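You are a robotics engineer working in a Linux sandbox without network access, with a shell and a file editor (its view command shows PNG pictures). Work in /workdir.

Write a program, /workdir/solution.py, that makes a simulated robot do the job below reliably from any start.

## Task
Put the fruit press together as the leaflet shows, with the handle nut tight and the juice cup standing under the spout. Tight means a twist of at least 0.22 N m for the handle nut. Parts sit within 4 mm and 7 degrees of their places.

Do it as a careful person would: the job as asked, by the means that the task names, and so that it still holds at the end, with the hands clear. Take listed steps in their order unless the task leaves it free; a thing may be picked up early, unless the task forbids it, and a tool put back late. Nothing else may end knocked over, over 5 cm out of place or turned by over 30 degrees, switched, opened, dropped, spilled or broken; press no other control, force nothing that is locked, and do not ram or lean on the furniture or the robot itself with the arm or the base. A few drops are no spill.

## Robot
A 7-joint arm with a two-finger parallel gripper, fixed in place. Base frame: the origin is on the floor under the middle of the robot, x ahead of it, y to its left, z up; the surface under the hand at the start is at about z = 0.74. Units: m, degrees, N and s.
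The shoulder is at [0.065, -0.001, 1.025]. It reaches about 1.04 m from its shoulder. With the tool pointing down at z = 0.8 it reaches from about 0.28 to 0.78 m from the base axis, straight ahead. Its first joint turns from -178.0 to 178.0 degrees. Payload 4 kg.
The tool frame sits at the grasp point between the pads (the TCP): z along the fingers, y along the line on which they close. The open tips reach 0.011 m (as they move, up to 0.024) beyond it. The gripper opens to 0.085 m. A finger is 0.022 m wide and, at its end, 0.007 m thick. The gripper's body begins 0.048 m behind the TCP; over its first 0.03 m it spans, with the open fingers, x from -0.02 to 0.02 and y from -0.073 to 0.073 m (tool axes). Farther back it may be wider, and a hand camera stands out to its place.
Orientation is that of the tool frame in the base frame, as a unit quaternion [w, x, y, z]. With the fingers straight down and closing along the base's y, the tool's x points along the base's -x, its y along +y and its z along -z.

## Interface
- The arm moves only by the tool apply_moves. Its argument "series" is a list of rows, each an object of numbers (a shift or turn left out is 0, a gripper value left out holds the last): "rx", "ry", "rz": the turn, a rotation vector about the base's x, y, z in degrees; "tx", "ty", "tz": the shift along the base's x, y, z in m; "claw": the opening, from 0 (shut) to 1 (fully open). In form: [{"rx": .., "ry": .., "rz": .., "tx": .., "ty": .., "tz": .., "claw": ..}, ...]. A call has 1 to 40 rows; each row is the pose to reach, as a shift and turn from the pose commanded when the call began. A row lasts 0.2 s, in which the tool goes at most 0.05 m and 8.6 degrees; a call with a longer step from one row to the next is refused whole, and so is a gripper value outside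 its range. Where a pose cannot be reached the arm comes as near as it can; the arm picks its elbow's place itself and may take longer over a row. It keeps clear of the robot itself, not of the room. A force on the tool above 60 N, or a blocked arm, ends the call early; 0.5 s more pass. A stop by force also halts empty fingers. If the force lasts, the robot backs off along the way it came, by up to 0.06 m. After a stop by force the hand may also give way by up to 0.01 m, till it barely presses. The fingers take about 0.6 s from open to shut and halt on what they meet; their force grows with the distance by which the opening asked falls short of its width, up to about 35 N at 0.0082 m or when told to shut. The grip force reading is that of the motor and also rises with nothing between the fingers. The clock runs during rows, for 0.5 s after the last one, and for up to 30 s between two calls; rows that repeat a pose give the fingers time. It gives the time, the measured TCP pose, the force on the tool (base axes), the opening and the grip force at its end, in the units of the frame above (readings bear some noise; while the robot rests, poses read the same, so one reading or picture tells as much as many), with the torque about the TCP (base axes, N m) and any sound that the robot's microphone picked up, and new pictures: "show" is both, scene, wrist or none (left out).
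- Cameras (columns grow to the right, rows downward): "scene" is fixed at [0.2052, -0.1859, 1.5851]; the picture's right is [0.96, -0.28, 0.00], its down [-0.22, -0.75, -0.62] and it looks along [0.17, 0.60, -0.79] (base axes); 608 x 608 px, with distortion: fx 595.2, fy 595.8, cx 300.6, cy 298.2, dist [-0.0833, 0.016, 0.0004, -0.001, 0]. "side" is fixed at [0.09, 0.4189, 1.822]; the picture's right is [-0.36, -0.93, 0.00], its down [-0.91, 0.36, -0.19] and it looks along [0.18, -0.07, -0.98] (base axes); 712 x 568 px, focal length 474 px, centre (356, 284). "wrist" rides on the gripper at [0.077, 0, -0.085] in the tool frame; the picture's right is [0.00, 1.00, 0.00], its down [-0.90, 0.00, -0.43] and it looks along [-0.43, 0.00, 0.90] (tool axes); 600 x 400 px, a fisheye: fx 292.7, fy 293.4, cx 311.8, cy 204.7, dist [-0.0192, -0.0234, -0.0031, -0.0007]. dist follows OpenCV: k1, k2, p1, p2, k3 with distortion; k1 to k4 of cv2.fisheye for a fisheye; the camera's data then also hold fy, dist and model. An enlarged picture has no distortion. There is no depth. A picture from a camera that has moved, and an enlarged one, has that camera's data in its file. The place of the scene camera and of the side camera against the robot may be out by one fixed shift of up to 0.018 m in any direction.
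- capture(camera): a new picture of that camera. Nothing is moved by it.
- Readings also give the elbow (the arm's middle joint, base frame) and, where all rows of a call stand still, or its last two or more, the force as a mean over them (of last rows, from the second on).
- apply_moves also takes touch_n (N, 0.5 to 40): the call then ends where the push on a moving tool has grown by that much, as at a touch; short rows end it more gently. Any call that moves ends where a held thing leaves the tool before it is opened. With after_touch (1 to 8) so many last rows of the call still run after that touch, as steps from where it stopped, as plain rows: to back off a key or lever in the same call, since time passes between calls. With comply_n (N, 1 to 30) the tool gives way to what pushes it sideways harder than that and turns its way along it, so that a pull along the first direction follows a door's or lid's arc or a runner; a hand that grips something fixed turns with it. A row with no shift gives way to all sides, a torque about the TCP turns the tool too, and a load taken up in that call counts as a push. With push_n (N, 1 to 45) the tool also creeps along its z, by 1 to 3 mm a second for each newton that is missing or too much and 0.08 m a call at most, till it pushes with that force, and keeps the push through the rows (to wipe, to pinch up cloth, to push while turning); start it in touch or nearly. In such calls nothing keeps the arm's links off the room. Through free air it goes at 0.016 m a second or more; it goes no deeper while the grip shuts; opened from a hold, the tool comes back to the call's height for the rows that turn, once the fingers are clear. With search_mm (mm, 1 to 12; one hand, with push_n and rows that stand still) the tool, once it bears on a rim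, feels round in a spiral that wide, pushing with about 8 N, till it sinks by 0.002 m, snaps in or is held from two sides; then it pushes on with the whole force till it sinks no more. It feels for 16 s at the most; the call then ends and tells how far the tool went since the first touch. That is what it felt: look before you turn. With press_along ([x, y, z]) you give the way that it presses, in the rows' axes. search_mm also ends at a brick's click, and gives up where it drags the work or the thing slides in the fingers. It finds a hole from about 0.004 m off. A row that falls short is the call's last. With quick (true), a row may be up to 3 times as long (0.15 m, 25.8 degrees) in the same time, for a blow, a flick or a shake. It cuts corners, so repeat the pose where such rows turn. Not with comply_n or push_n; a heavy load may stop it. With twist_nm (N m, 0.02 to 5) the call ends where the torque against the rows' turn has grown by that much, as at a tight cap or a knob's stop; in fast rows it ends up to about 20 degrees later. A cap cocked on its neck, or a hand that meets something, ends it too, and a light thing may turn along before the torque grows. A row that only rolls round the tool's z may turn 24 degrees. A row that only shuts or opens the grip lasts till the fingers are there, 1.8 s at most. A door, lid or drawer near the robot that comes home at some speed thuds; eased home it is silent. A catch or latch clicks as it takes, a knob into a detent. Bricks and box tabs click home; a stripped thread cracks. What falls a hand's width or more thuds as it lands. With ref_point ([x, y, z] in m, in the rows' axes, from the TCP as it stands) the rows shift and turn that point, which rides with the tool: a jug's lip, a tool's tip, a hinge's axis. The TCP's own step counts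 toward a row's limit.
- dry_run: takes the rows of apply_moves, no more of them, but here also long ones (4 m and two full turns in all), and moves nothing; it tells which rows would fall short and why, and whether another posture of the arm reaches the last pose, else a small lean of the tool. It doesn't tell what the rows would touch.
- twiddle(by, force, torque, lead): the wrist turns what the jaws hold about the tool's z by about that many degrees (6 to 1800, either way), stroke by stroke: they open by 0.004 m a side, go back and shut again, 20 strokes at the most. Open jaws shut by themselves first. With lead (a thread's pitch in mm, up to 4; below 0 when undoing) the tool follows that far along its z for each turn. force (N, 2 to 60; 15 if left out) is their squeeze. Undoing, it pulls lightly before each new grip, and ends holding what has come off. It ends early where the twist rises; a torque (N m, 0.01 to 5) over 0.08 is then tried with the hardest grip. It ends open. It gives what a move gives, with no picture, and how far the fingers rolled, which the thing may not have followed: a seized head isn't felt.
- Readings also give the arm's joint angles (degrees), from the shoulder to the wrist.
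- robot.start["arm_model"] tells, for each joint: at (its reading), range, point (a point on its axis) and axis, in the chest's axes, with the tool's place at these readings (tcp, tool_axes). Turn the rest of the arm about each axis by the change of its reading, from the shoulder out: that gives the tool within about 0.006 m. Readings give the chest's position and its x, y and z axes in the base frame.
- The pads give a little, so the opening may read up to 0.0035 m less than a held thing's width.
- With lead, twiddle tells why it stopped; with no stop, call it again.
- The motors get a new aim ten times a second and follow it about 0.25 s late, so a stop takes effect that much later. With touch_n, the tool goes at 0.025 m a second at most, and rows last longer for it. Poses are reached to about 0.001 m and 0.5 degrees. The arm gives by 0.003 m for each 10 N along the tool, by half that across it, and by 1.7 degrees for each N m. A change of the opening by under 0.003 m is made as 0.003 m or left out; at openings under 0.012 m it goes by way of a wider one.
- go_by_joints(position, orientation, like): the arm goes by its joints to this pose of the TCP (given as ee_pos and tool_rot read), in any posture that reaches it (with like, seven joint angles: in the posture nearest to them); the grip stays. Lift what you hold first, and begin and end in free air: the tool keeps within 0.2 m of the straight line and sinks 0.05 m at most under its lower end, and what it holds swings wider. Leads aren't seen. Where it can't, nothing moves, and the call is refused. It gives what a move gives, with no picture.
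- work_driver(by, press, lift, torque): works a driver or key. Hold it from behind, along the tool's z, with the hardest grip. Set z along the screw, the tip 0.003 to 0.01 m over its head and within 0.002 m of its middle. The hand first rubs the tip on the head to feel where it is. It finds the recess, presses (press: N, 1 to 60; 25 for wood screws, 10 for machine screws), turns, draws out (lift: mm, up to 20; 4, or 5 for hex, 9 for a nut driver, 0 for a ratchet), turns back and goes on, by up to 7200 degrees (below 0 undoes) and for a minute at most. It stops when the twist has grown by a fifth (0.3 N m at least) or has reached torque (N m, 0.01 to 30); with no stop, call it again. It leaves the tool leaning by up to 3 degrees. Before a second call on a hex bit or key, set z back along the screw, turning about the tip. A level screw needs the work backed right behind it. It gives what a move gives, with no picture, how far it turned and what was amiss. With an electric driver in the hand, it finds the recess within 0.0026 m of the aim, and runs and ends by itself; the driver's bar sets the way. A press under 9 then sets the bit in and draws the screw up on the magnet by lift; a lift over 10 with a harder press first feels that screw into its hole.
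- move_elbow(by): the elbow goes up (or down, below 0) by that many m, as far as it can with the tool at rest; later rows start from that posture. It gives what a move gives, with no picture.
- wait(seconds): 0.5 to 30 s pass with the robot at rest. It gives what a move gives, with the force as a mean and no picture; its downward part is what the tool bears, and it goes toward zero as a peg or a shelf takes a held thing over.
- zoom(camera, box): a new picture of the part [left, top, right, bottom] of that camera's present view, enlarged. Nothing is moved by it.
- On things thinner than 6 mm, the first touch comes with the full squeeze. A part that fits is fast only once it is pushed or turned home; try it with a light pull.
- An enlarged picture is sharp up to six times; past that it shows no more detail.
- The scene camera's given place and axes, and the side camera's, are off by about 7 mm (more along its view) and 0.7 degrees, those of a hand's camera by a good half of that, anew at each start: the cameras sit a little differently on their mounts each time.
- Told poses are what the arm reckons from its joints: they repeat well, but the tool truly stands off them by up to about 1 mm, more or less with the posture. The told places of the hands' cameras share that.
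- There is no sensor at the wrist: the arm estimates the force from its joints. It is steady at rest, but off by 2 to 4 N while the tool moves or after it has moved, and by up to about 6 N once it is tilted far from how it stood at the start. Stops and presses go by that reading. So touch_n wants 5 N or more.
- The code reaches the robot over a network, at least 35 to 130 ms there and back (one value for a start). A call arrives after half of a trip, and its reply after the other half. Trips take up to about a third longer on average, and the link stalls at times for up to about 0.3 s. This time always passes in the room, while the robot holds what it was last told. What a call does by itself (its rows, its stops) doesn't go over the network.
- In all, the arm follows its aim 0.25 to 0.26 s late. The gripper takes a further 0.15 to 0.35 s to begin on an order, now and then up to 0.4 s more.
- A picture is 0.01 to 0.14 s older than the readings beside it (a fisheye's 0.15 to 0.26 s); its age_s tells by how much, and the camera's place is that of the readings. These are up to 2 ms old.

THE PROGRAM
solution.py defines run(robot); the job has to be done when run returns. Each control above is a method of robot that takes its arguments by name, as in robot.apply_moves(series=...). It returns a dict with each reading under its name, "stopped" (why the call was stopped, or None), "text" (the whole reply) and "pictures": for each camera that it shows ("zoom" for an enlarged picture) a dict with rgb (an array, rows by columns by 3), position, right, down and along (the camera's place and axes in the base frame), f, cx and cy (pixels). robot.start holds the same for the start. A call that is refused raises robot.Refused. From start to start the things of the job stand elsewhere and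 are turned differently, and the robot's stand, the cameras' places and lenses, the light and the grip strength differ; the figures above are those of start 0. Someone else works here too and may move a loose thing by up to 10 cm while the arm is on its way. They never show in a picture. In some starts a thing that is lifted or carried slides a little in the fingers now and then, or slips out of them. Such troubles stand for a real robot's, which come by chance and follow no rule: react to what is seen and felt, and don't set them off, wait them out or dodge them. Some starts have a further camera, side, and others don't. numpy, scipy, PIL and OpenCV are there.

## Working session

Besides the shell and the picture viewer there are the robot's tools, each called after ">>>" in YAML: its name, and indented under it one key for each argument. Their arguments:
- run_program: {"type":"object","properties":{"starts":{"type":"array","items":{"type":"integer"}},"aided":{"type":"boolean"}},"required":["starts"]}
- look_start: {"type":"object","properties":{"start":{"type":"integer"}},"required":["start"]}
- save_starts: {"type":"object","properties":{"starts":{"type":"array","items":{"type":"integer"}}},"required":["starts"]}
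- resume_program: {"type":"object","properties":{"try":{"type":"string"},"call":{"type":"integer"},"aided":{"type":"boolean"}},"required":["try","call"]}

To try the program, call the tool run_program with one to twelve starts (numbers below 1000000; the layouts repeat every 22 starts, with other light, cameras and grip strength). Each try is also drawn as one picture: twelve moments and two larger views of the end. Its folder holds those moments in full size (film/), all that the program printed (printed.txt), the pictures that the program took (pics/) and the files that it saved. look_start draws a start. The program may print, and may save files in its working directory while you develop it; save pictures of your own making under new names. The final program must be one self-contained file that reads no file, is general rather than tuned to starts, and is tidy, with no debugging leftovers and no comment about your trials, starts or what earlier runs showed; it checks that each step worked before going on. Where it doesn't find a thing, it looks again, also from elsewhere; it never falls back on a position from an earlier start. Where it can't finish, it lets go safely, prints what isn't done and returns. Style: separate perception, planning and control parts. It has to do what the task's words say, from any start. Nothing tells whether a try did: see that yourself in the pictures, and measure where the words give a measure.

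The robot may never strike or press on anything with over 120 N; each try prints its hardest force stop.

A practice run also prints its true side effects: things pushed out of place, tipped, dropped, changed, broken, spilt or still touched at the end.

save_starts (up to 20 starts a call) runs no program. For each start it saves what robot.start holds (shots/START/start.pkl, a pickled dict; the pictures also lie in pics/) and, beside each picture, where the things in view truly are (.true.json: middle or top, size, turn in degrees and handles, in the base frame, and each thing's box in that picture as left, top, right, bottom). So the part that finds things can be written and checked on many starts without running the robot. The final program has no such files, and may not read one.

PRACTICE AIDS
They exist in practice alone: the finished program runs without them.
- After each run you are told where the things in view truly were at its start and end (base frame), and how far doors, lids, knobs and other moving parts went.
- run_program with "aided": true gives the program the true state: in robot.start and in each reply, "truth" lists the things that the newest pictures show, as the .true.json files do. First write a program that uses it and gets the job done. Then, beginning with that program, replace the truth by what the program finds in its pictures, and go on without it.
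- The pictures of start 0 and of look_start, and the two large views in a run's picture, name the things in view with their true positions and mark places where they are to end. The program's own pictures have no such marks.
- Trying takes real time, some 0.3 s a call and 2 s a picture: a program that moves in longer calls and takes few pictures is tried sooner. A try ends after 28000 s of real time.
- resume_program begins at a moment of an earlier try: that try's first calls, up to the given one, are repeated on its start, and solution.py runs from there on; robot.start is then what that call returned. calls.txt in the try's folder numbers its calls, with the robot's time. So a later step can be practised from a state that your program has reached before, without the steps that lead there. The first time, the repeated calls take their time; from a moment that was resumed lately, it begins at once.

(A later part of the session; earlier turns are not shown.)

```bash
cd /workdir; ls src work; wc -l src/*; cat src/h_task.py
```

```text
src:
a_geometry.py
b_models.py
c_vision.py
d_find.py
e_reach.py
f_plan.py
g_arm.py
h_task.py
z_debug.py

work:
__pycache__
base.pkl
base2.pkl
case.py
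det0.pkl
det10.pkl
det14.pkl
det17.pkl
det3.pkl
det7.pkl
dev.py
e1.py
e2.py
e3.py
joined.py
lib0.py
ls_log.py
m.png
m1.png
m1.py
m2.png
m2.py
m3.png
m3.py
m4.py
m5.py
m6.py
m7.py
meas.py
mont.py
show.py
sub.py
t1.py
t10.py
t11.py
t12.py
t13.py
t14.py
t15.py
t2.py
t3.py
t4.py
t5.py
t6.py
t7.py
t8.py
t9.py
tab.py
w0.pkl
w10.pkl
w14.pkl
w17.pkl
w3.pkl
w7.pkl
x_acc.py
x_nut1.py
x_nut2.py
x_nut3.py
x_nut4.py
x_nut5.py
x_nut6.py
x_survey.py
x_track.py
  266 src/a_geometry.py
  167 src/b_models.py
  303 src/c_vision.py
  242 src/d_find.py
   85 src/e_reach.py
  250 src/f_plan.py
   92 src/g_arm.py
  473 src/h_task.py
  106 src/z_debug.py
 1984 total


# ======================================================================================
# Control: the job
# ======================================================================================

class Setback(Exception):
    """This attempt at a step has failed; another may work."""


class Missing(Setback):
    """A part isn't where it was last seen."""


class Unfinished(Exception):
    """The job can't be finished."""


# Places to look at, as (metres farther out, degrees to the left) from the press, seen from the robot.
NEAR_TILES = [(-0.05, -24), (-0.03, -46), (0.18, -30), (0.22, -3), (0.22, 20), (0.15, 38), (-0.02, 27)]
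MORE_TILES = [(0.05, 50), (0.33, 30), (0.1, 12), (-0.14, 5), (0.08, -15), (0.32, -18), (0.1, -44), (-0.14, -40)]

TOUCH, PUSH = 8.0, 16.0     # N
TIGHTENING = 0.8            # N m; the 0.22 asked for, and a margin for the noise of the arm's reading
HOVER = 9 * MM              # so far above its guide a part waits for the last look
ATTEMPTS, STROKES = 10, 60


class Assembler:
    def __init__(self, robot):
        self.arm = Arm(robot)
        self.reach = self.arm.reach
        self.world = self.planner = None
        self.held = None        # the plan for the part in the hand
        self.to_do = leaflet_steps()

    # ---- moving

    def move(self, poses, gap=None, rest=False):
        """Go through free air."""
        stopped = self.arm.follow(poses + poses[-1:] * 3 * rest, gap)
        self.check_grip()
        if stopped:
            raise Setback(f"the arm {stopped}")

    def check_grip(self):
        if self.held and self.arm.gap < self.held.hold.width - 6 * MM:
            name, self.held = self.held.step.shape.name, None
            raise Setback(f"the {name} slipped out of the hand")

    @property
    def load(self):
        return [moved(inverse(self.held.hold.pose), self.held.step.shape.hull)] if self.held else []

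    def rise(self):
        """Go straight up, gently at first, till the hand and its load pass over everything."""
        top = self.planner.aloft(self.arm.tool, self.load)
        if top[2, 3] > self.arm.tool[2, 3] + 3 * MM:
            clear = self.reach.within(raised(self.arm.tool, min(top[2, 3] - self.arm.tool[2, 3], 24 * MM)))
            self.move(straight(self.arm.tool, clear, 6 * MM) + straight(clear, top, 30 * MM))

    def travel(self, goal, gap=None):
        """Go over everything to a pose that is high enough itself, and come to rest there."""
        self.rise()
        if not self.held and abs(self.arm.joints[2]) > 45.0:
            self.arm.unfold(self.arm.tool)
        self.move(self.reach.arc(self.arm.tool, goal), gap, rest=True)

    def feel(self, *legs, force=TOUCH):
        """Go along (pose, stride) legs, ending at the first touch. Returns whether there was one."""
        poses = [self.arm.tool]
        for goal, stride in legs:
            poses += straight(poses[-1], goal, stride)
        touched = self.arm.follow(poses[1:], touch_n=force)
        self.check_grip()
        return bool(touched)

    # ---- looking

    def view_from(self, eye, point, yaw=0.0):
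        return self.reach.within(viewpoint(eye, point, self.reach.azimuth(eye) + yaw, self.arm.seat))

    def go_to_view(self, goal):
        """Change between view poses before anything is known about the table."""
        if abs(self.arm.joints[2]) < 30.0 and abs(self.arm.joints[6]) < 140.0 or not self.arm.unfold(goal):
            self.move(self.reach.arc(self.arm.tool, goal), OPEN_GAP, rest=True)

    def pan_guesses(self):
        """Places where the press may stand: from the room's cameras, then from a sweep with the hand's."""
        yield from (red_pan(view, TABLE_GUESS) for view in self.arm.fixed_views())
        ahead = self.reach.azimuth(self.arm.tool[:3, 3])
        for aside in (0.0, 35.0, 70.0, -35.0):
            point = self.reach.point(ahead + aside, 0.55, TABLE_GUESS)
            self.go_to_view(self.view_from(self.reach.point(ahead + aside, 0.45, TABLE_GUESS + 0.48), point))
            yield red_pan(self.arm.look(point, 0.25), TABLE_GUESS)

    def calibrate_at(self, pan):
        """View the press from four sides. That gives both its pose and the wrist camera's true seat."""
        views, fits = [], []
        for yaw, side, slant in ((0, 180, 15), (100, -90, 20), (0, 0, 10), (-100, 90, 20)):
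            way = np.cos(np.radians(slant)) * UP + np.sin(np.radians(slant)) * compass(self.reach.azimuth(pan) + side)
            goal = self.view_from(pan + 0.36 * way, pan, yaw)
            if views:
                self.move(self.reach.arc(self.arm.tool, goal), rest=True)
            else:
                self.go_to_view(goal)
            views.append(self.arm.look(pan, 0.15 if fits else 0.18))
            fits.append(spot_base(views[-1], TABLE_GUESS))
            if fits[-1].support < CONVINCING:
                return None, fits[-1]
            pan = fits[-1].pose[:3, 3] + PAN_FLOOR * UP
        return calibrate(views, [fit.pose for fit in fits])

    def find_press(self):
        for pan in self.pan_guesses():
            for _ in range(2 if pan is not None else 0):
                mount, fit = self.calibrate_at(pan)
                if mount is None:
                    break
                if fit.support > CONVINCING:
                    self.arm.mount, self.world = mount, World(fit.pose)
                    self.planner = Planner(self.world, self.reach)
                    return
        raise Unfinished("the press base wasn't found")

    def look_at_tile(self, outward, leftward):
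        centre, table = self.world.base.centre, self.world.table
        azimuth, radius = self.reach.azimuth(centre), self.reach.radius(centre)
        point = self.reach.point(azimuth + leftward, radius + outward, table)
        toward_middle = self.reach.point(azimuth, radius - 0.08, table) - point
        eye = point + toward_middle * max(0.15, 1 - 0.3 / np.linalg.norm(toward_middle)) + 0.46 * UP
        self.travel(self.view_from(eye, point), None if self.held else OPEN_GAP)
        return self.arm.look(point, 0.19)

    def take_in(self, view, shapes):
        blockers = [solid for item in [self.world.base] + self.world.mounted for solid in item.solids]
        self.world.merge(detect(view, shapes, self.world.table + 0.75 * MAT_THICKNESS, blockers))

    def survey(self):
        """Look over the table for the parts, the rack and the leaflet."""
        world, views = self.world, []
        for tile in NEAR_TILES:
            views.append(self.look_at_tile(*tile))
            self.take_in(views[-1], KIT)
        azimuth, radius = self.reach.azimuth(world.base.centre), self.reach.radius(world.base.centre)
        leaflet = find_leaflet(views, shift(*self.reach.point(azimuth, radius + 0.2, world.table)) @ turn("z", azimuth))
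        world.fixtures = [RACK.at(item.pose) for item in world.loose if item.shape is STAVE] + [leaflet] * bool(leaflet)
        self.planner.mark_area()

    def search(self, shape):
        """Look all over the table until a part of this kind shows."""
        for tile in NEAR_TILES + MORE_TILES:
            self.take_in(self.look_at_tile(*tile), self.world.lacking())
            if any(item.shape is shape for item in self.world.loose):
                return
        raise Unfinished(f"no {shape.name} was found")

    def refit(self, item, views, scatter):
        """Bring a loose part's pose up to date. False if the last view doesn't show it there."""
        blockers = self.world.blockers(item.centre, without=item)
        fit = locate(item.shape, item.pose, views, scatter, blockers)
        if fit.support < CONVINCING:
            return False
        item.pose, item.quality = fit.pose, 1.0
        if tilt(fit.pose) < 2.0 or item in self.world.mounted:
            item.pose = shift(*item.centre) @ turn("z", bearing(fit.pose[:3, 0])) @ shift(z=-item.shape.height / 2)
        return True

    def held_solids(self):
        if not self.held:
            return []
        return [solid.at(self.arm.tool @ inverse(self.held.hold.pose)) for solid in self.held.step.shape.solids]

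    def refit_press(self, shape, views):
        """Bring the press's pose up to date by one of its parts. False if that isn't where it was."""
        self.world.level_press()
        anchor = self.world.anchor(shape)
        blockers = self.world.blockers(anchor.centre, without=anchor) + self.held_solids()
        fit = locate(shape, anchor.pose, views, spread(1.5, 0.5, 0.1, 0.7), blockers, tries=2)
        if fit.seen < 40:       # the hand and its load hide it, so the last look still stands
            return len(views) > 1
        if fit.support > 0.8 * CONVINCING:
            self.world.move_press(anchor, fit.pose)
        return fit.support > 0.8 * CONVINCING

    def find_moved_press(self):
        """Look for the press round where it stood. Returns the view that shows it."""
        world = self.world
        for outward, leftward in ((0.0, 0.0), (0.05, 15.0), (0.05, -15.0)):
            view = self.look_at_tile(outward, leftward)
            mounted = [solid.at(inverse(world.base.pose)) for item in world.mounted for solid in item.solids]
            fit = spot_base(view, world.table, mounted)
            if fit.support > CONVINCING:
                world.move_press(world.base, levelled(fit.pose, world.table))
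                return view
        raise Unfinished("the press is lost from sight")

    def refit_held(self):
        """Measure how the part sits in the fingers. False if the picture doesn't show it there."""
        shape, hold = self.held.step.shape, self.held.hold
        view = self.arm.look(moved(self.arm.tool, self.load[0]), 6 * MM)
        for scatter in (spread(1.2, 1.2, 2.5, 1.5), spread(4, 5, 9, 4)):
            fit = locate(shape, view.tool @ inverse(hold.pose), [view], scatter)
            if fit.support > CONVINCING:
                self.held.hold = replace(hold, pose=rigid(inverse(fit.pose) @ view.tool))
                return True
        return False

    # ---- picking up

    def choose(self, step):
        """A loose part for the step, with a plan for it."""
        if not any(item.shape is step.shape for item in self.world.loose):
            self.search(step.shape)
        items = [item for item in self.world.loose if item.shape is step.shape]
        items.sort(key=lambda item: (len(item.missed), np.linalg.norm(item.centre - self.world.base.centre)))
        for goal in (step, self.planner.parking(step.shape)):
            for item in items:
                plan = self.planner.transfer(item, goal, self.arm.tool)
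                if plan:
                    return item, plan
        raise Unfinished(f"the hand can't get at the {step.shape.name}")

    def approach(self, item, plan, replan):
        """Bring the open hand to just above a part, looking at it twice on the way. Returns the final plan."""
        arm, planner, name = self.arm, self.planner, item.shape.name
        self.travel(planner.standoff(item.pose @ plan.hold.pose), plan.hold.width + PICK_ROOM)
        views = [arm.look(item.hull, 20 * MM)]
        if not self.refit(item, views, spread(3, 2.5, 0.7 if item.shape is STAVE else 5, 4)):
            raise Missing(f"the {name} isn't where it was seen")
        plan = replan()
        if plan is None:
            raise Setback(f"the {name} can't be taken as planned")
        grip = item.pose @ plan.hold.pose
        if turn_between(arm.tool, grip) > 10.0:
            self.travel(planner.standoff(grip), plan.hold.width + PICK_ROOM)
        hover = grip @ shift(z=-(plan.hold.depth + 12 * MM) / -grip[2, 2])
        self.move(straight(arm.tool, hover, 25 * MM), plan.hold.width + PICK_ROOM, rest=True)
        views.append(arm.look(item.hull))
        if not self.refit(item, views, spread(1.5, 1.5, 0.7 if item.shape is STAVE else 2, 2)):
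            self.move(straight(arm.tool, planner.standoff(grip)), rest=True)
            raise Missing(f"the {name} isn't where it was seen")
        return plan

    def grip(self, item, hold):
        """Go down over the part and close on it. Returns the hold as it has turned out."""
        arm, grip = self.arm, item.pose @ hold.pose
        above = grip @ shift(z=-(hold.depth + 4 * MM) / -grip[2, 2])
        if self.feel((above, 5 * MM), (grip @ shift(z=-4 * MM), 4 * MM), (grip, 2 * MM)):
            if distance(arm.tool, grip) > 0.4 * hold.depth:
                raise Setback(f"the fingers met something on the way down to the {item.shape.name}")
            self.move([arm.tool @ shift(z=-1.5 * MM)])
        arm.set_gap(0.0)
        if not -5 * MM < arm.gap - hold.width < 3 * MM:
            arm.set_gap(hold.width + PICK_ROOM)
            raise Setback(f"the fingers didn't close on the {item.shape.name}")
        pose = inverse(item.pose) @ arm.tool
        return replace(hold, pose=pose @ shift(y=(inverse(pose) @ hold.pose)[1, 3]))    # the jaws centre the part

    def pick(self, step):
        item, plan = self.choose(step)
        try:
            plan = self.approach(item, plan, lambda: self.planner.transfer(item, plan.step, self.arm.tool))
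        except Missing:
            self.world.lose(item)
            self.take_in(self.arm.look(item.centre, 0.14), [item.shape])
            raise
        item.missed.append(item.pose @ plan.hold.pose)
        self.held = replace(plan, hold=self.grip(item, plan.hold))
        self.world.loose.remove(item)
        self.world.vacated.append(item)

    # ---- putting down

    def seat_pose(self):
        return self.planner.anchor_pose(self.held.step) @ self.held.seat

    def tool_over_seat(self, height=0.0):
        """The tool pose that has the held part this high above its seat."""
        return raised(self.seat_pose(), height) @ self.held.hold.pose

    def height_over_seat(self):
        return self.arm.tool[2, 3] - self.tool_over_seat()[2, 3]

    def outside(self, tool):
        """The pose moved out in front of the press by as much as the step's part slides in."""
        return shift(*(-self.held.step.slide * self.planner.anchor_pose(self.held.step)[:3, 1])) @ tool

    def look_at_seat(self, earlier=()):
        """Measure the held part, then the press. Returns the view of that, or None if it isn't where it was."""
        step = self.held.step
        if not self.refit_held():
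            raise Setback(f"it isn't clear how the {step.shape.name} sits in the hand")
        view = self.arm.look(moved(self.world.anchor(step.anchor).pose, step.anchor.edges[0][::5, :3]), 4 * MM)
        return view if self.refit_press(step.anchor, [*earlier, view]) else None

    def line_up(self):
        """Bring the held part to just above where it goes in."""
        step = self.held.step
        for _ in range(4):
            self.travel(self.planner.standoff(self.tool_over_seat(), self.load))
            planned = self.tool_over_seat()
            view = self.look_at_seat()
            if view is None:
                self.find_moved_press()
            now = self.tool_over_seat()
            if distance(planned, now) > 3 * MM or turn_between(planned, now) > 3.0:
                self.held = self.planner.placing(step, self.held.hold) or self.held
            if view is None or turn_between(self.arm.tool, self.tool_over_seat()) > 20.0:
                continue
            hover = self.outside(self.tool_over_seat(step.entry + HOVER))
            above = raised(hover, max(self.arm.tool[2, 3] - hover[2, 3] - 15 * MM, 0.0))
            self.move(straight(self.arm.tool, self.reach.within(above), 20 * MM)
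                      + straight(self.reach.within(above), hover, 20 * MM), rest=True)
            if self.look_at_seat([view]):
                return
        raise Setback(f"the {step.shape.name} couldn't be lined up")

    def lower(self):
        """Take the part down into its seat. False if it is held up on the way."""
        step, drop = self.held.step, self.held.drop
        end = drop if drop else -2 * MM
        legs = [(step.entry + 4 * MM, 3 * MM), (step.entry - 5 * MM, 1.5 * MM), (end + 5 * MM, 5 * MM)]
        legs = [leg for leg in legs if leg[0] > end + 4 * MM] + [(end, 1.5 * MM)]
        self.move([self.tool_over_seat(step.entry + HOVER)])
        self.feel(*((self.tool_over_seat(height), stride) for height, stride in legs), force=PUSH)
        return self.height_over_seat() < drop + 3.5 * MM

    def slide_in(self):
        """Touch down in front of the seat and skim sideways into it. False if something is in the way."""
        self.feel((self.outside(self.tool_over_seat(4 * MM)), 3 * MM),
                  (self.outside(self.tool_over_seat(-3 * MM)), 1.5 * MM))
        skim = self.height_over_seat() + 1.5 * MM
        if skim > 5 * MM or self.feel((self.outside(self.tool_over_seat(skim)), 2 * MM),
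                                      (self.tool_over_seat(skim), 3 * MM)):
            return False
        self.feel((self.tool_over_seat(skim - 2.5 * MM), 1.5 * MM))
        return True

    def let_go(self):
        plan, self.held = self.held, None
        self.arm.set_gap(plan.hold.width + RELEASE_ROOM)

    def set_aside(self):
        """Stand the held part on a free spot of the table, or else back where it was taken from."""
        if self.held.step.anchor:
            parking = self.planner.parking(self.held.step.shape)
            self.held = (self.planner.placing(parking, self.held.hold)
                         or replace(self.held, step=parking, seat=self.world.vacated[-1].pose))
        self.travel(self.planner.standoff(self.tool_over_seat(), self.load))
        self.refit_held()
        self.move(straight(self.arm.tool, self.reach.within(self.tool_over_seat(0.08)), 20 * MM))
        self.feel((self.tool_over_seat(10 * MM), 5 * MM), (self.tool_over_seat(-8 * MM), 1.5 * MM))
        self.world.loose.append(Item(self.held.step.shape, self.arm.tool @ inverse(self.held.hold.pose)))
        self.let_go()

    def place(self):
        """Put the held part in its seat, and see that it sits there."""
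        step = self.held.step
        for _ in range(3):
            self.line_up()
            if self.slide_in() if step.slide else self.lower():
                break
            print(f"The {step.shape.name} was held up {self.height_over_seat() / MM:.0f} mm above its seat.")
        else:
            raise Setback(f"the {step.shape.name} doesn't go in")
        item = Item(step.shape, self.seat_pose())
        if step.twist:
            self.wind(item, step.twist)
        self.let_go()
        fit = self.inspect(item)
        found = Item(item.shape, fit.pose)
        offset = (found.centre - item.centre) * [1, 1, 0.6]
        if fit.support < 0.5 or np.linalg.norm(offset) > 3 * MM or tilt(fit.pose) > 6.0:
            self.world.loose += [found] * (fit.support > CONVINCING)
            raise Setback(f"the {item.shape.name} doesn't sit in its place")
        self.world.mounted.append(item)

    def inspect(self, item):
        """Draw the hand back and measure a part that it has just let go of."""
        self.travel(self.planner.standoff(self.arm.tool))
        view = self.arm.look(item.hull, 25 * MM)
        if item.shape is NUT:
            item.pose = best_yaw(NUT, item.pose, view)[0]
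        return locate(item.shape, item.pose, [view], spread(1, 1, 1.5, 1.5), self.world.blockers(item.centre, item))

    # ---- screwing the nut down

    def travel_left(self, nut):
        return nut.pose[2, 3] - self.world.table - STACK[-1]

    def wind(self, nut, angle):
        """Turn the gripped nut clockwise, leaning on it lightly. Returns whether the twist stopped it."""
        start, hold = nut.pose, inverse(nut.pose) @ self.arm.tool
        turns = steps(0.0, angle, 8.0 if self.travel_left(nut) > 3 * MM else 2.5)[1:]
        poses = [raised(start @ turn("z", -by), -THREAD_PITCH * by / 360) for by in turns]
        stopped = self.arm.follow([raised(pose, -1.2 * MM) @ hold for pose in poses], twist_nm=TIGHTENING)
        nut.pose = min(poses, key=lambda pose: turn_between(pose @ hold, self.arm.tool))
        return bool(stopped)

    def stroke(self, nut):
        """Turn the nut on by one grip. Returns whether it stood still against the full twist."""
        plan = self.planner.stroke(nut)
        if plan is None:
            raise Unfinished("the hand can't get at the handle nut")
        plan = self.approach(nut, plan, lambda: self.planner.stroke(nut))
        self.grip(nut, plan.hold)
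        before = nut.pose
        resisted = self.wind(nut, plan.step.twist)
        self.arm.set_gap(plan.hold.width + PICK_ROOM)
        if resisted or self.travel_left(nut) < 1.5 * MM:
            self.inspect(nut)
        return resisted and abs(wrapped(bearing(nut.pose[:3, 0]) - bearing(before[:3, 0]), NUT.period)) < 10.0

    def tighten(self):
        nut = self.world.anchor(NUT)
        for _ in range(STROKES):
            try:
                if self.stroke(nut):
                    if self.travel_left(nut) > 3 * MM:
                        raise Unfinished("the handle nut jams before it is down")
                    return
            except Setback as setback:
                print(f"Trying again: {setback}.")
                nut.pose = best_yaw(NUT, nut.pose, self.find_moved_press())[0]
        raise Unfinished("the handle nut doesn't get tight")

    # ---- the job

    def carry_out(self, step):
        for _ in range(ATTEMPTS):
            try:
                if self.held:
                    self.set_aside()
                self.pick(step)
                if self.held.step is step:
                    return self.place()
            except Setback as setback:
                print(f"Trying again: {setback}.")
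        raise Unfinished(f"the {step.shape.name} couldn't be put in its place")

    def assemble(self):
        self.find_press()
        self.survey()
        while self.to_do:
            self.carry_out(self.to_do[0])
            if self.to_do[0].shape is NUT:
                self.tighten()
            self.to_do.pop(0)

    def withdraw(self):
        """Put down whatever is in the hand, and take the hand clear."""
        with suppress(Setback, self.arm.robot.Refused):
            if self.held:
                self.set_aside()
        with suppress(Setback, self.arm.robot.Refused):
            if self.held:
                self.feel((raised(self.arm.tool, self.world.table - self.planner.lowest(self.arm.tool, self.load)), 4 * MM))
                self.let_go()
            if self.planner:
                self.move(straight(self.arm.tool, self.planner.standoff(self.arm.tool), 10 * MM))
                self.rise()


def run(robot):
    assembler = Assembler(robot)
    try:
        assembler.assemble()
        print("The press is assembled, the handle nut is tight and the cup stands under the spout.")
    except (Unfinished, Setback, robot.Refused) as reason:
        print(f"Stopped: {reason}.")
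        print("Not done:", ", ".join(step.shape.name for step in assembler.to_do))
    assembler.withdraw()
```

```bash
cd /workdir; cat src/a_geometry.py src/b_models.py
```

```text
"""Assemble the fruit press with one arm and a parallel gripper.

The file has five parts: geometry, models of the parts and of the hand, perception,
planning, and control. Lengths are in metres and angles in degrees; poses are 4 x 4
matrices in the robot's base frame unless their name says otherwise.
"""
from contextlib import suppress
from dataclasses import dataclass, field, replace
from functools import cached_property, lru_cache
from itertools import product

import cv2
import numpy as np
from scipy.spatial import ConvexHull
from scipy.spatial.transform import Rotation

MM = 0.001
UP = np.array([0.0, 0.0, 1.0])


# ======================================================================================
# Geometry
# ======================================================================================

def frame(rotation, position):
    pose = np.eye(4)
    pose[:3, :3], pose[:3, 3] = rotation, position
    return pose


def shift(x=0.0, y=0.0, z=0.0):
    return frame(np.eye(3), (x, y, z))


def turn(axis, degrees):
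    vector = np.radians(degrees) * np.eye(3)["xyz".index(axis)]
    return frame(cv2.Rodrigues(vector)[0], 0.0)


def inverse(pose):
    return frame(pose[:3, :3].T, -pose[:3, :3].T @ pose[:3, 3])


def rigid(pose):
    """The pose freed of rounding errors."""
    return frame(Rotation.from_matrix(pose[:3, :3]).as_matrix(), pose[:3, 3])


def moved(pose, points):
    return points @ pose[:3, :3].T + pose[:3, 3]


def raised(pose, height):
    return shift(z=height) @ pose


def nudged(pose, change, pivot=np.zeros(3)):
    """The pose shifted and turned (radians) along its own axes, about a point of its own."""
    rotation = cv2.Rodrigues(np.asarray(change[3:], float))[0]
    return pose @ frame(rotation, change[:3] + pivot - rotation @ pivot)


def unit(vectors):
    return vectors / (np.linalg.norm(vectors, axis=-1, keepdims=True) + 1e-12)


def wrapped(degrees, period=360.0):
    return (degrees + period / 2) % period - period / 2


def bearing(vector):
    return np.degrees(np.arctan2(vector[1], vector[0]))


def compass(degrees):
    return np.array([np.cos(np.radians(degrees)), np.sin(np.radians(degrees)), 0.0])


def angle_between(a, b):
    return np.degrees(np.arccos(np.clip(unit(a) @ unit(b), -1.0, 1.0)))


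def rotation_between(a, b):
    """Rotation vector in degrees, along the base's axes, that turns pose a into pose b."""
    return Rotation.from_matrix(b[:3, :3] @ a[:3, :3].T).as_rotvec(degrees=True)


def turn_between(a, b):
    return np.linalg.norm(rotation_between(a, b))


def distance(a, b):
    return np.linalg.norm(a[:3, 3] - b[:3, 3])


def blend(a, b, share):
    rotation = cv2.Rodrigues(np.radians(rotation_between(a, b)) * share)[0]
    return frame(rotation @ a[:3, :3], a[:3, 3] + share * (b[:3, 3] - a[:3, 3]))


def pointing_down(azimuth, slant):
    """Tool pose with the camera side toward the azimuth and the tips slanting that way."""
    return turn("z", azimuth) @ turn("x", 180.0) @ turn("y", slant)


def tilt_to(direction):
    """The smallest turn that takes straight down into the direction."""
    return swung(np.eye(4), -UP, direction, np.zeros(3))


def heading(tool):
    """The azimuth of the tool's camera side once its lean is taken out."""
    return bearing((inverse(tilt_to(tool[:3, 2])) @ tool)[:3, 0])


def levelled(pose, height):
    """The pose set upright at the given height."""
    return shift(*pose[:2, 3], height) @ turn("z", bearing(pose[:3, 0]))


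def tilt(pose):
    return angle_between(pose[:3, 2], UP)


def lean(tool):
    return angle_between(tool[:3, 2], -UP)


def nearest_axis(direction):
    return np.sign(direction) * (np.arange(3) == np.abs(direction).argmax())


def swung(pose, start, goal, pivot):
    """The pose turned about the pivot by the smallest turn that takes direction start into goal."""
    rotation = cv2.Rodrigues(unit(np.cross(start, goal)) * np.radians(angle_between(start, goal)))[0]
    return frame(rotation, pivot - rotation @ pivot) @ pose


def steps(low, high, spacing):
    return np.linspace(low, high, max(int(np.ceil((high - low) / spacing)), 1) + 1)


def straight(start, goal, stride=35 * MM, swing=7.0):
    """Poses in even steps along the straight way from start (left out) to goal."""
    count = int(max(distance(start, goal) / stride, turn_between(start, goal) / swing)) + 1
    return [blend(start, goal, (index + 1) / count) for index in range(count)]


def slab_crossing(start, way, half):
    """Interval of t in which start + t * way lies within +-half."""
    way = np.where(np.abs(way) < 1e-9, 1e-9, way)
    a, b = (-half - start) / way, (half - start) / way
    return np.minimum(a, b), np.maximum(a, b)


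def circle_crossing(start, way, radius):
    """Interval of t in which start + t * way lies within the radius round the z axis."""
    a = (way[:, :2] ** 2).sum(1) + 1e-12
    b = (start[:, :2] * way[:, :2]).sum(1) / a
    root = np.sqrt(np.maximum(b * b - ((start[:, :2] ** 2).sum(1) - radius ** 2) / a, 0.0))
    return -b - root, -b + root


@dataclass
class Box:
    pose: np.ndarray
    half: np.ndarray

    def at(self, pose):
        return Box(pose @ self.pose, self.half)

    def cuts(self, points, eye, margin):
        start = moved(inverse(self.pose), points)
        way = moved(inverse(self.pose), eye) - start
        enter, leave = slab_crossing(start, way, self.half + margin)
        return np.minimum(leave.min(1), 1.0) > np.maximum(enter.max(1), 0.0)

    @cached_property
    def corners(self):
        return self.surface(np.inf)

    def surface(self, spacing):
        grid = np.stack(np.meshgrid(*[steps(-h, h, spacing) for h in self.half]), -1).reshape(-1, 3)
        return moved(self.pose, grid[(np.abs(grid) > self.half - 1e-9).any(1)])


@dataclass
class Tube:
    pose: np.ndarray
    inner: float
    outer: float
    half: float

    def at(self, pose):
        return Tube(pose @ self.pose, self.inner, self.outer, self.half)

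    def cuts(self, points, eye, margin):
        start = moved(inverse(self.pose), points)
        way = moved(inverse(self.pose), eye) - start
        low, high = slab_crossing(start[:, 2], way[:, 2], self.half + margin)
        enter, leave = circle_crossing(start, way, self.outer + margin)
        enter = np.maximum(np.maximum(enter, low), 0.0)
        leave = np.minimum(np.minimum(leave, high), 1.0)
        hole_in, hole_out = circle_crossing(start, way, max(self.inner - margin, 0.0))
        return (leave > enter) & ((enter < hole_in) | (leave > hole_out))

    def surface(self, spacing):
        rims = {(r, z) for r in steps(self.inner, self.outer, spacing) for z in (-self.half, self.half)}
        rims |= {(r, z) for r in (self.inner, self.outer) for z in steps(-self.half, self.half, spacing)}
        points = []
        for radius, z in sorted(rims):
            angles = steps(0.0, 2 * np.pi, spacing / max(radius, spacing))[1:]
            points.append(np.c_[radius * np.cos(angles), radius * np.sin(angles), np.full(len(angles), z)])
        return moved(self.pose, np.vstack(points))


def box(x, y, z):
    """A box from its ranges in mm."""
    ranges = np.array([x, y, z], float) * MM
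    return Box(shift(*ranges.mean(1)), np.abs(ranges[:, 1] - ranges[:, 0]) / 2)


def tube(inner, outer, low, high, x=0.0, y=0.0):
    """An upright tube from its measures in mm."""
    return Tube(shift(x * MM, y * MM, (low + high) / 2 * MM), inner * MM, outer * MM, (high - low) / 2 * MM)


def rim(radius, z, count, x=0.0, y=0.0):
    """Points (columns 0-2) and tangents (columns 3-5) of a level circle given in mm."""
    angles = np.linspace(0.0, 2 * np.pi, count, endpoint=False)
    cos, sin = np.cos(angles), np.sin(angles)
    return np.c_[(x + radius * cos) * MM, (y + radius * sin) * MM, np.full(count, z * MM), -sin, cos, 0 * cos]


def line(start, end, count):
    """Points and tangents of a straight edge given in mm."""
    start, end = np.array(start, float) * MM, np.array(end, float) * MM
    shares = (np.arange(count)[:, None] + 0.7) / (count + 0.4)
    return np.c_[start + shares * (end - start), np.tile(unit(end - start), (count, 1))]


def rectangle(x, y, z, along_x, along_y):
    return np.vstack([line((x[0], side, z), (x[1], side, z), along_x) for side in y]
                     + [line((side, y[0], z), (side, y[1], z), along_y) for side in x])


def moved_edges(pose, edges):
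    return np.c_[moved(pose, edges[:, :3]), edges[:, 3:] @ pose[:3, :3].T]


def rod_outline(start, end, radius, count, eye):
    """The two edges of a round rod (in mm) as seen from the eye."""
    axis = line(start, end, count)
    toward = eye - axis[:, :3]
    toward -= (toward * axis[:, 3:]).sum(1, keepdims=True) * axis[:, 3:]
    sine = np.minimum(radius * MM / (np.linalg.norm(toward, axis=1, keepdims=True) + 1e-9), 1.0)
    ahead, aside = unit(toward) * sine, np.cross(axis[:, 3:], unit(toward)) * np.sqrt(1 - sine ** 2)
    return np.vstack([np.c_[axis[:, :3] + radius * MM * (ahead + side * aside), axis[:, 3:]] for side in (1, -1)])


def ball_outline(centre, radius, count, eye):
    centre = np.array(centre, float) * MM
    toward = unit(eye - centre)
    aside = unit(np.cross(toward, np.eye(3)[np.argmin(np.abs(toward))]))
    return moved_edges(frame(np.c_[aside, np.cross(toward, aside), toward], centre), rim(radius, 0.0, count))


# ======================================================================================
# Models of the parts (in mm, the origin under each part's middle) and of the hand
# ======================================================================================

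@dataclass(eq=False)
class Shape:
    name: str
    height: float
    radius: float                               # of the room that its body takes on the table
    solids: list                                # what hides edges and what the hand must miss
    edges: list                                 # sharp edges
    rods: list = field(default_factory=list)    # round rods and balls, whose outline depends on the view
    balls: list = field(default_factory=list)
    period: float = 0.0                         # turn after which it looks the same; 0 if it is round
    tint: str = ""                              # the colour of its top, where that tells it apart

    @cached_property
    def pivot(self):
        return self.edges[0][:, :3].mean(0)

    @property
    def middle(self):
        return UP * self.height / 2

    @cached_property
    def cloud(self):
        return np.vstack([solid.surface(4 * MM) for solid in self.solids])

    @cached_property
    def hull(self):
        return self.cloud[ConvexHull(self.cloud).vertices]

    def resting(self, rotation, level):
        """The pose so turned, with its middle over the origin and its lowest point at the level."""
        pose = rotation @ shift(*-self.middle)
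        return raised(pose, level - moved(pose, self.hull)[:, 2].min())

    def outline(self, eye):
        """Edge points for a view from the eye. Edges that run toward it look short and keep fewer."""
        edges = np.vstack(self.edges + [rod_outline(*rod, eye) for rod in self.rods]
                          + [ball_outline(*ball, eye) for ball in self.balls])
        slant = np.linalg.norm(np.cross(edges[:, 3:], unit(eye - edges[:, :3])), axis=1)
        return edges[np.diff(np.floor(np.cumsum(np.minimum(1.5 * slant, 1.0))), prepend=0.0) > 0]


PAN_FLOOR, BOARD_TOP, SPINDLE_TOP, PIN_TOP = 72 * MM, 14 * MM, 198 * MM, 92.5 * MM
CUP_MARK = np.array([0.0, -132 * MM, BOARD_TOP])
SLOT_RADIUS, SLOT_FLOOR, SLOT_COUNT = 52 * MM, 3 * MM, 10
MAT_THICKNESS = 8 * MM
HOOP_SKIRT = 14.3 * MM      # how far the hoop reaches down over the staves
THREAD_LEAD_IN = 5 * MM     # how far the nut slips over the spindle before the threads meet
THREAD_PITCH = 2 * MM

BASE = Shape(
    "press base", SPINDLE_TOP, 92 * MM,
    solids=[tube(88, 92, 72.3, 82.5), tube(0, 90, 70, 72), tube(0, 7, 72, 196), tube(0, 4, 72, 91, x=76),
            tube(0, 4, 72, 91, x=-76), box((-4.5, 4.5), (-120, -92), (62, 78)),
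            box((-100, 100), (-168, 100), (10, 14))],
    edges=[rim(92, 82.3, 100), rim(88, 82.5, 60), rim(92, 72.5, 60), rim(5, 198, 16), rim(7, 196, 16),
           rim(2.5, 92.6, 8, x=76), rim(2.5, 92.6, 8, x=-76), rim(4, 91, 12, x=76), rim(4, 91, 12, x=-76),
           rim(28, 14.2, 30, y=-132), rim(31, 14.2, 30, y=-132)],
    rods=[((0, 0, 110), (0, 0, 192), 7, 12), ((0, -95, 74), (0, -110, 72), 4.2, 6)],
    period=360.0)

RING = Shape(
    "socket ring", 16 * MM, 64 * MM,
    solids=[tube(43.5, 63.7, 0, 16), tube(4.9, 9.1, 0, 8, x=76), tube(4.9, 9.1, 0, 8, x=-76),
            box((63, 68), (-5, 5), (0, 8)), box((-68, -63), (-5, 5), (0, 8))],
    edges=[rim(63.7, 16, 70), rim(43.5, 16, 50)]
    + [rim(radius, 7.8, 16, x=x) for radius in (4.9, 9.1) for x in (76, -76)]
    + [moved_edges(turn("z", 36 * k), rectangle((46.5, 57.5), (-12.5, 12.5), 16, 4, 6)) for k in range(SLOT_COUNT)],
    period=180.0)

HOOP = Shape(
    "top hoop", 17 * MM, 63 * MM,
    solids=[tube(47.7, 62.7, 14.3, 17), tube(60, 62.7, 0, 14.3)],
    edges=[rim(62.7, 16.8, 100), rim(47.7, 16.8, 100), rim(62.7, 0.3, 50)])

DISC = Shape(
    "drain disc", 24 * MM, 42 * MM,
    solids=[tube(8, 41.6, 0, 6), tube(8, 14, 6, 24)],
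    edges=[rim(41.6, 5.9, 90), rim(14, 23.9, 40), rim(8, 23.9, 30)],
    tint="grey")

PLATE = Shape(
    "pressing plate", 28 * MM, 44 * MM,
    solids=[tube(8, 44.4, 0, 13), tube(8, 17, 13, 28)],
    edges=[rim(44.4, 13, 90), rim(8, 28, 36), rim(17, 28, 36), rim(44.4, 0.3, 50)],
    tint="warm")

STAVE = Shape(
    "stave", 75 * MM, 18 * MM,
    solids=[box((-12, 12), (-5, 5), (1.5, 73.5))],
    edges=[rectangle((-12, 12), (-5, 5), z, 12, 8) for z in (73.5, 1.5)]
    + [rectangle((-10.5, 10.5), (-3.5, 3.5), z, 6, 3) for z in (75, 0)]
    + [line((x, y, 2), (x, y, 73), 28) for x in (-12, 12) for y in (-5, 5)],
    period=180.0, tint="warm")

SPACER = Shape(
    "spacer block", 16 * MM, 23 * MM,
    solids=[tube(8, 23.5, 1, 14.8), tube(9.5, 23.5, 0, 16)],
    edges=[rim(23.5, 15.8, 80), rim(8, 14.6, 30), rim(9.5, 15.9, 24), rim(23.5, 0.3, 50), rim(8, 1.3, 20)],
    tint="warm")

WASHER = Shape(
    "washer", 8 * MM, 21 * MM,
    solids=[tube(8, 21.1, 0.5, 7.3)],
    edges=[rim(21.1, 7.4, 80), rim(7.9, 7, 30), rim(8.9, 8, 20), rim(21.1, 0.6, 50), rim(7.9, 1, 20)],
    tint="warm")

NUT = Shape(
    "handle nut", 27 * MM, 20 * MM,
    solids=[tube(0, 15.5, 0, 26.8), box((-41, 41), (-2.8, 2.8), (11.3, 17.3)),
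            box((42.5, 53.5), (-5.5, 5.5), (9.3, 19.3)), box((-53.5, -42.5), (-5.5, 5.5), (9.3, 19.3))],
    edges=[rim(15.5, 26.8, 50), rim(15.5, 0.5, 30)],
    rods=[((17, 0, 14.3), (39, 0, 14.3), 4.3, 10), ((-17, 0, 14.3), (-39, 0, 14.3), 4.3, 10),
          ((0, 0, 2), (0, 0, 25), 15.5, 6)],
    balls=[((48, 0, 14.3), 8.35, 28), ((-48, 0, 14.3), 8.35, 28)],
    period=180.0, tint="red")

CUP = Shape(
    "juice cup", 43 * MM, 26 * MM,
    solids=[tube(23, 26, 38, 42.8), tube(23, 25, 20, 38), tube(0, 24, 0, 20)],
    edges=[rim(26, 42.8, 80), rim(22.9, 42.8, 80), rim(24, 0.3, 60)],
    tint="grey")

KIT = {RING: 1, DISC: 1, STAVE: SLOT_COUNT, HOOP: 1, PLATE: 1, SPACER: 3, WASHER: 1, NUT: 1, CUP: 1}
STACK = PAN_FLOOR + np.cumsum([0.0] + [part.height for part in (DISC, PLATE, SPACER, SPACER, SPACER, WASHER)])
RACK = box((-28, 28), (-9, 9), (0, 16))                                 # the piece of the rack round one stave
LEAFLET = box((0, 4), (-210, 210), (0, 297)).at(turn("y", 30.0))        # leans back from its foot along x

OPEN_GAP = 85 * MM
PAD_HALF_WIDTH = 11 * MM
PALM_DEPTH = 48 * MM


def tip_reach(gap):
    """How far the finger tips stand beyond the TCP: the links swing forward as they close."""
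    swing = 37 * MM - (OPEN_GAP - gap) / 2
    return np.sqrt((57.5 * MM) ** 2 - swing ** 2) - 33 * MM


def link(start, end, half_width):
    """A finger link between two pivots given as (y, z) in mm."""
    start, end = np.array(start) * MM, np.array(end) * MM
    pose = shift(0.0, *(start + end) / 2) @ turn("x", bearing(end - start))
    return Box(pose, np.array([half_width * MM, np.linalg.norm(end - start) / 2 + 5 * MM, 6.5 * MM]))


@lru_cache(maxsize=None)
def hand_boxes(gap_mm):
    """The gripper, its camera and the wrist as boxes in the tool frame; the pads come first."""
    inner, tip = gap_mm / 2, tip_reach(gap_mm * MM) / MM
    closed = 1 - gap_mm * MM / OPEN_GAP
    knuckle, heel = (64 - 6 * closed ** 2, -90 + 25 * closed), (inner + 25.5, tip - 52)
    finger = [box((-11, 11), (inner, inner + 6.5), (tip - 37.5, tip)),
              box((-7.5, 7.5), (inner + 6.5, inner + 13), (tip - 40, tip - 6.5)),
              box((-14, 14), (inner + 1, inner + 27), (tip - 57, tip - 39)),
              link((12.7, -77), (inner + 7.5, tip - 45.5), 19.5), link(heel, knuckle, 14),
              link((31, -84), knuckle, 5)]
    body = [box((-15, 15), (-27, 27), (-66, -48)), box((-15, 15), (-42, 42), (-102, -66)),
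            box((-38, 38), (-38, 38), (-165, -101)), box((-54, -30), (-14, 14), (-124, -83)),
            box((38, 70), (-7, 7), (-127, -102)), box((35, 79), (-48, 48), (-172, -135)),
            box((-46, 46), (-46, 46), (-355, -165)), box((66, 100), (-14, 14), (-118, -83))]
    return [side for part in finger for side in (part, part.at(turn("z", 180.0)))] + body
```

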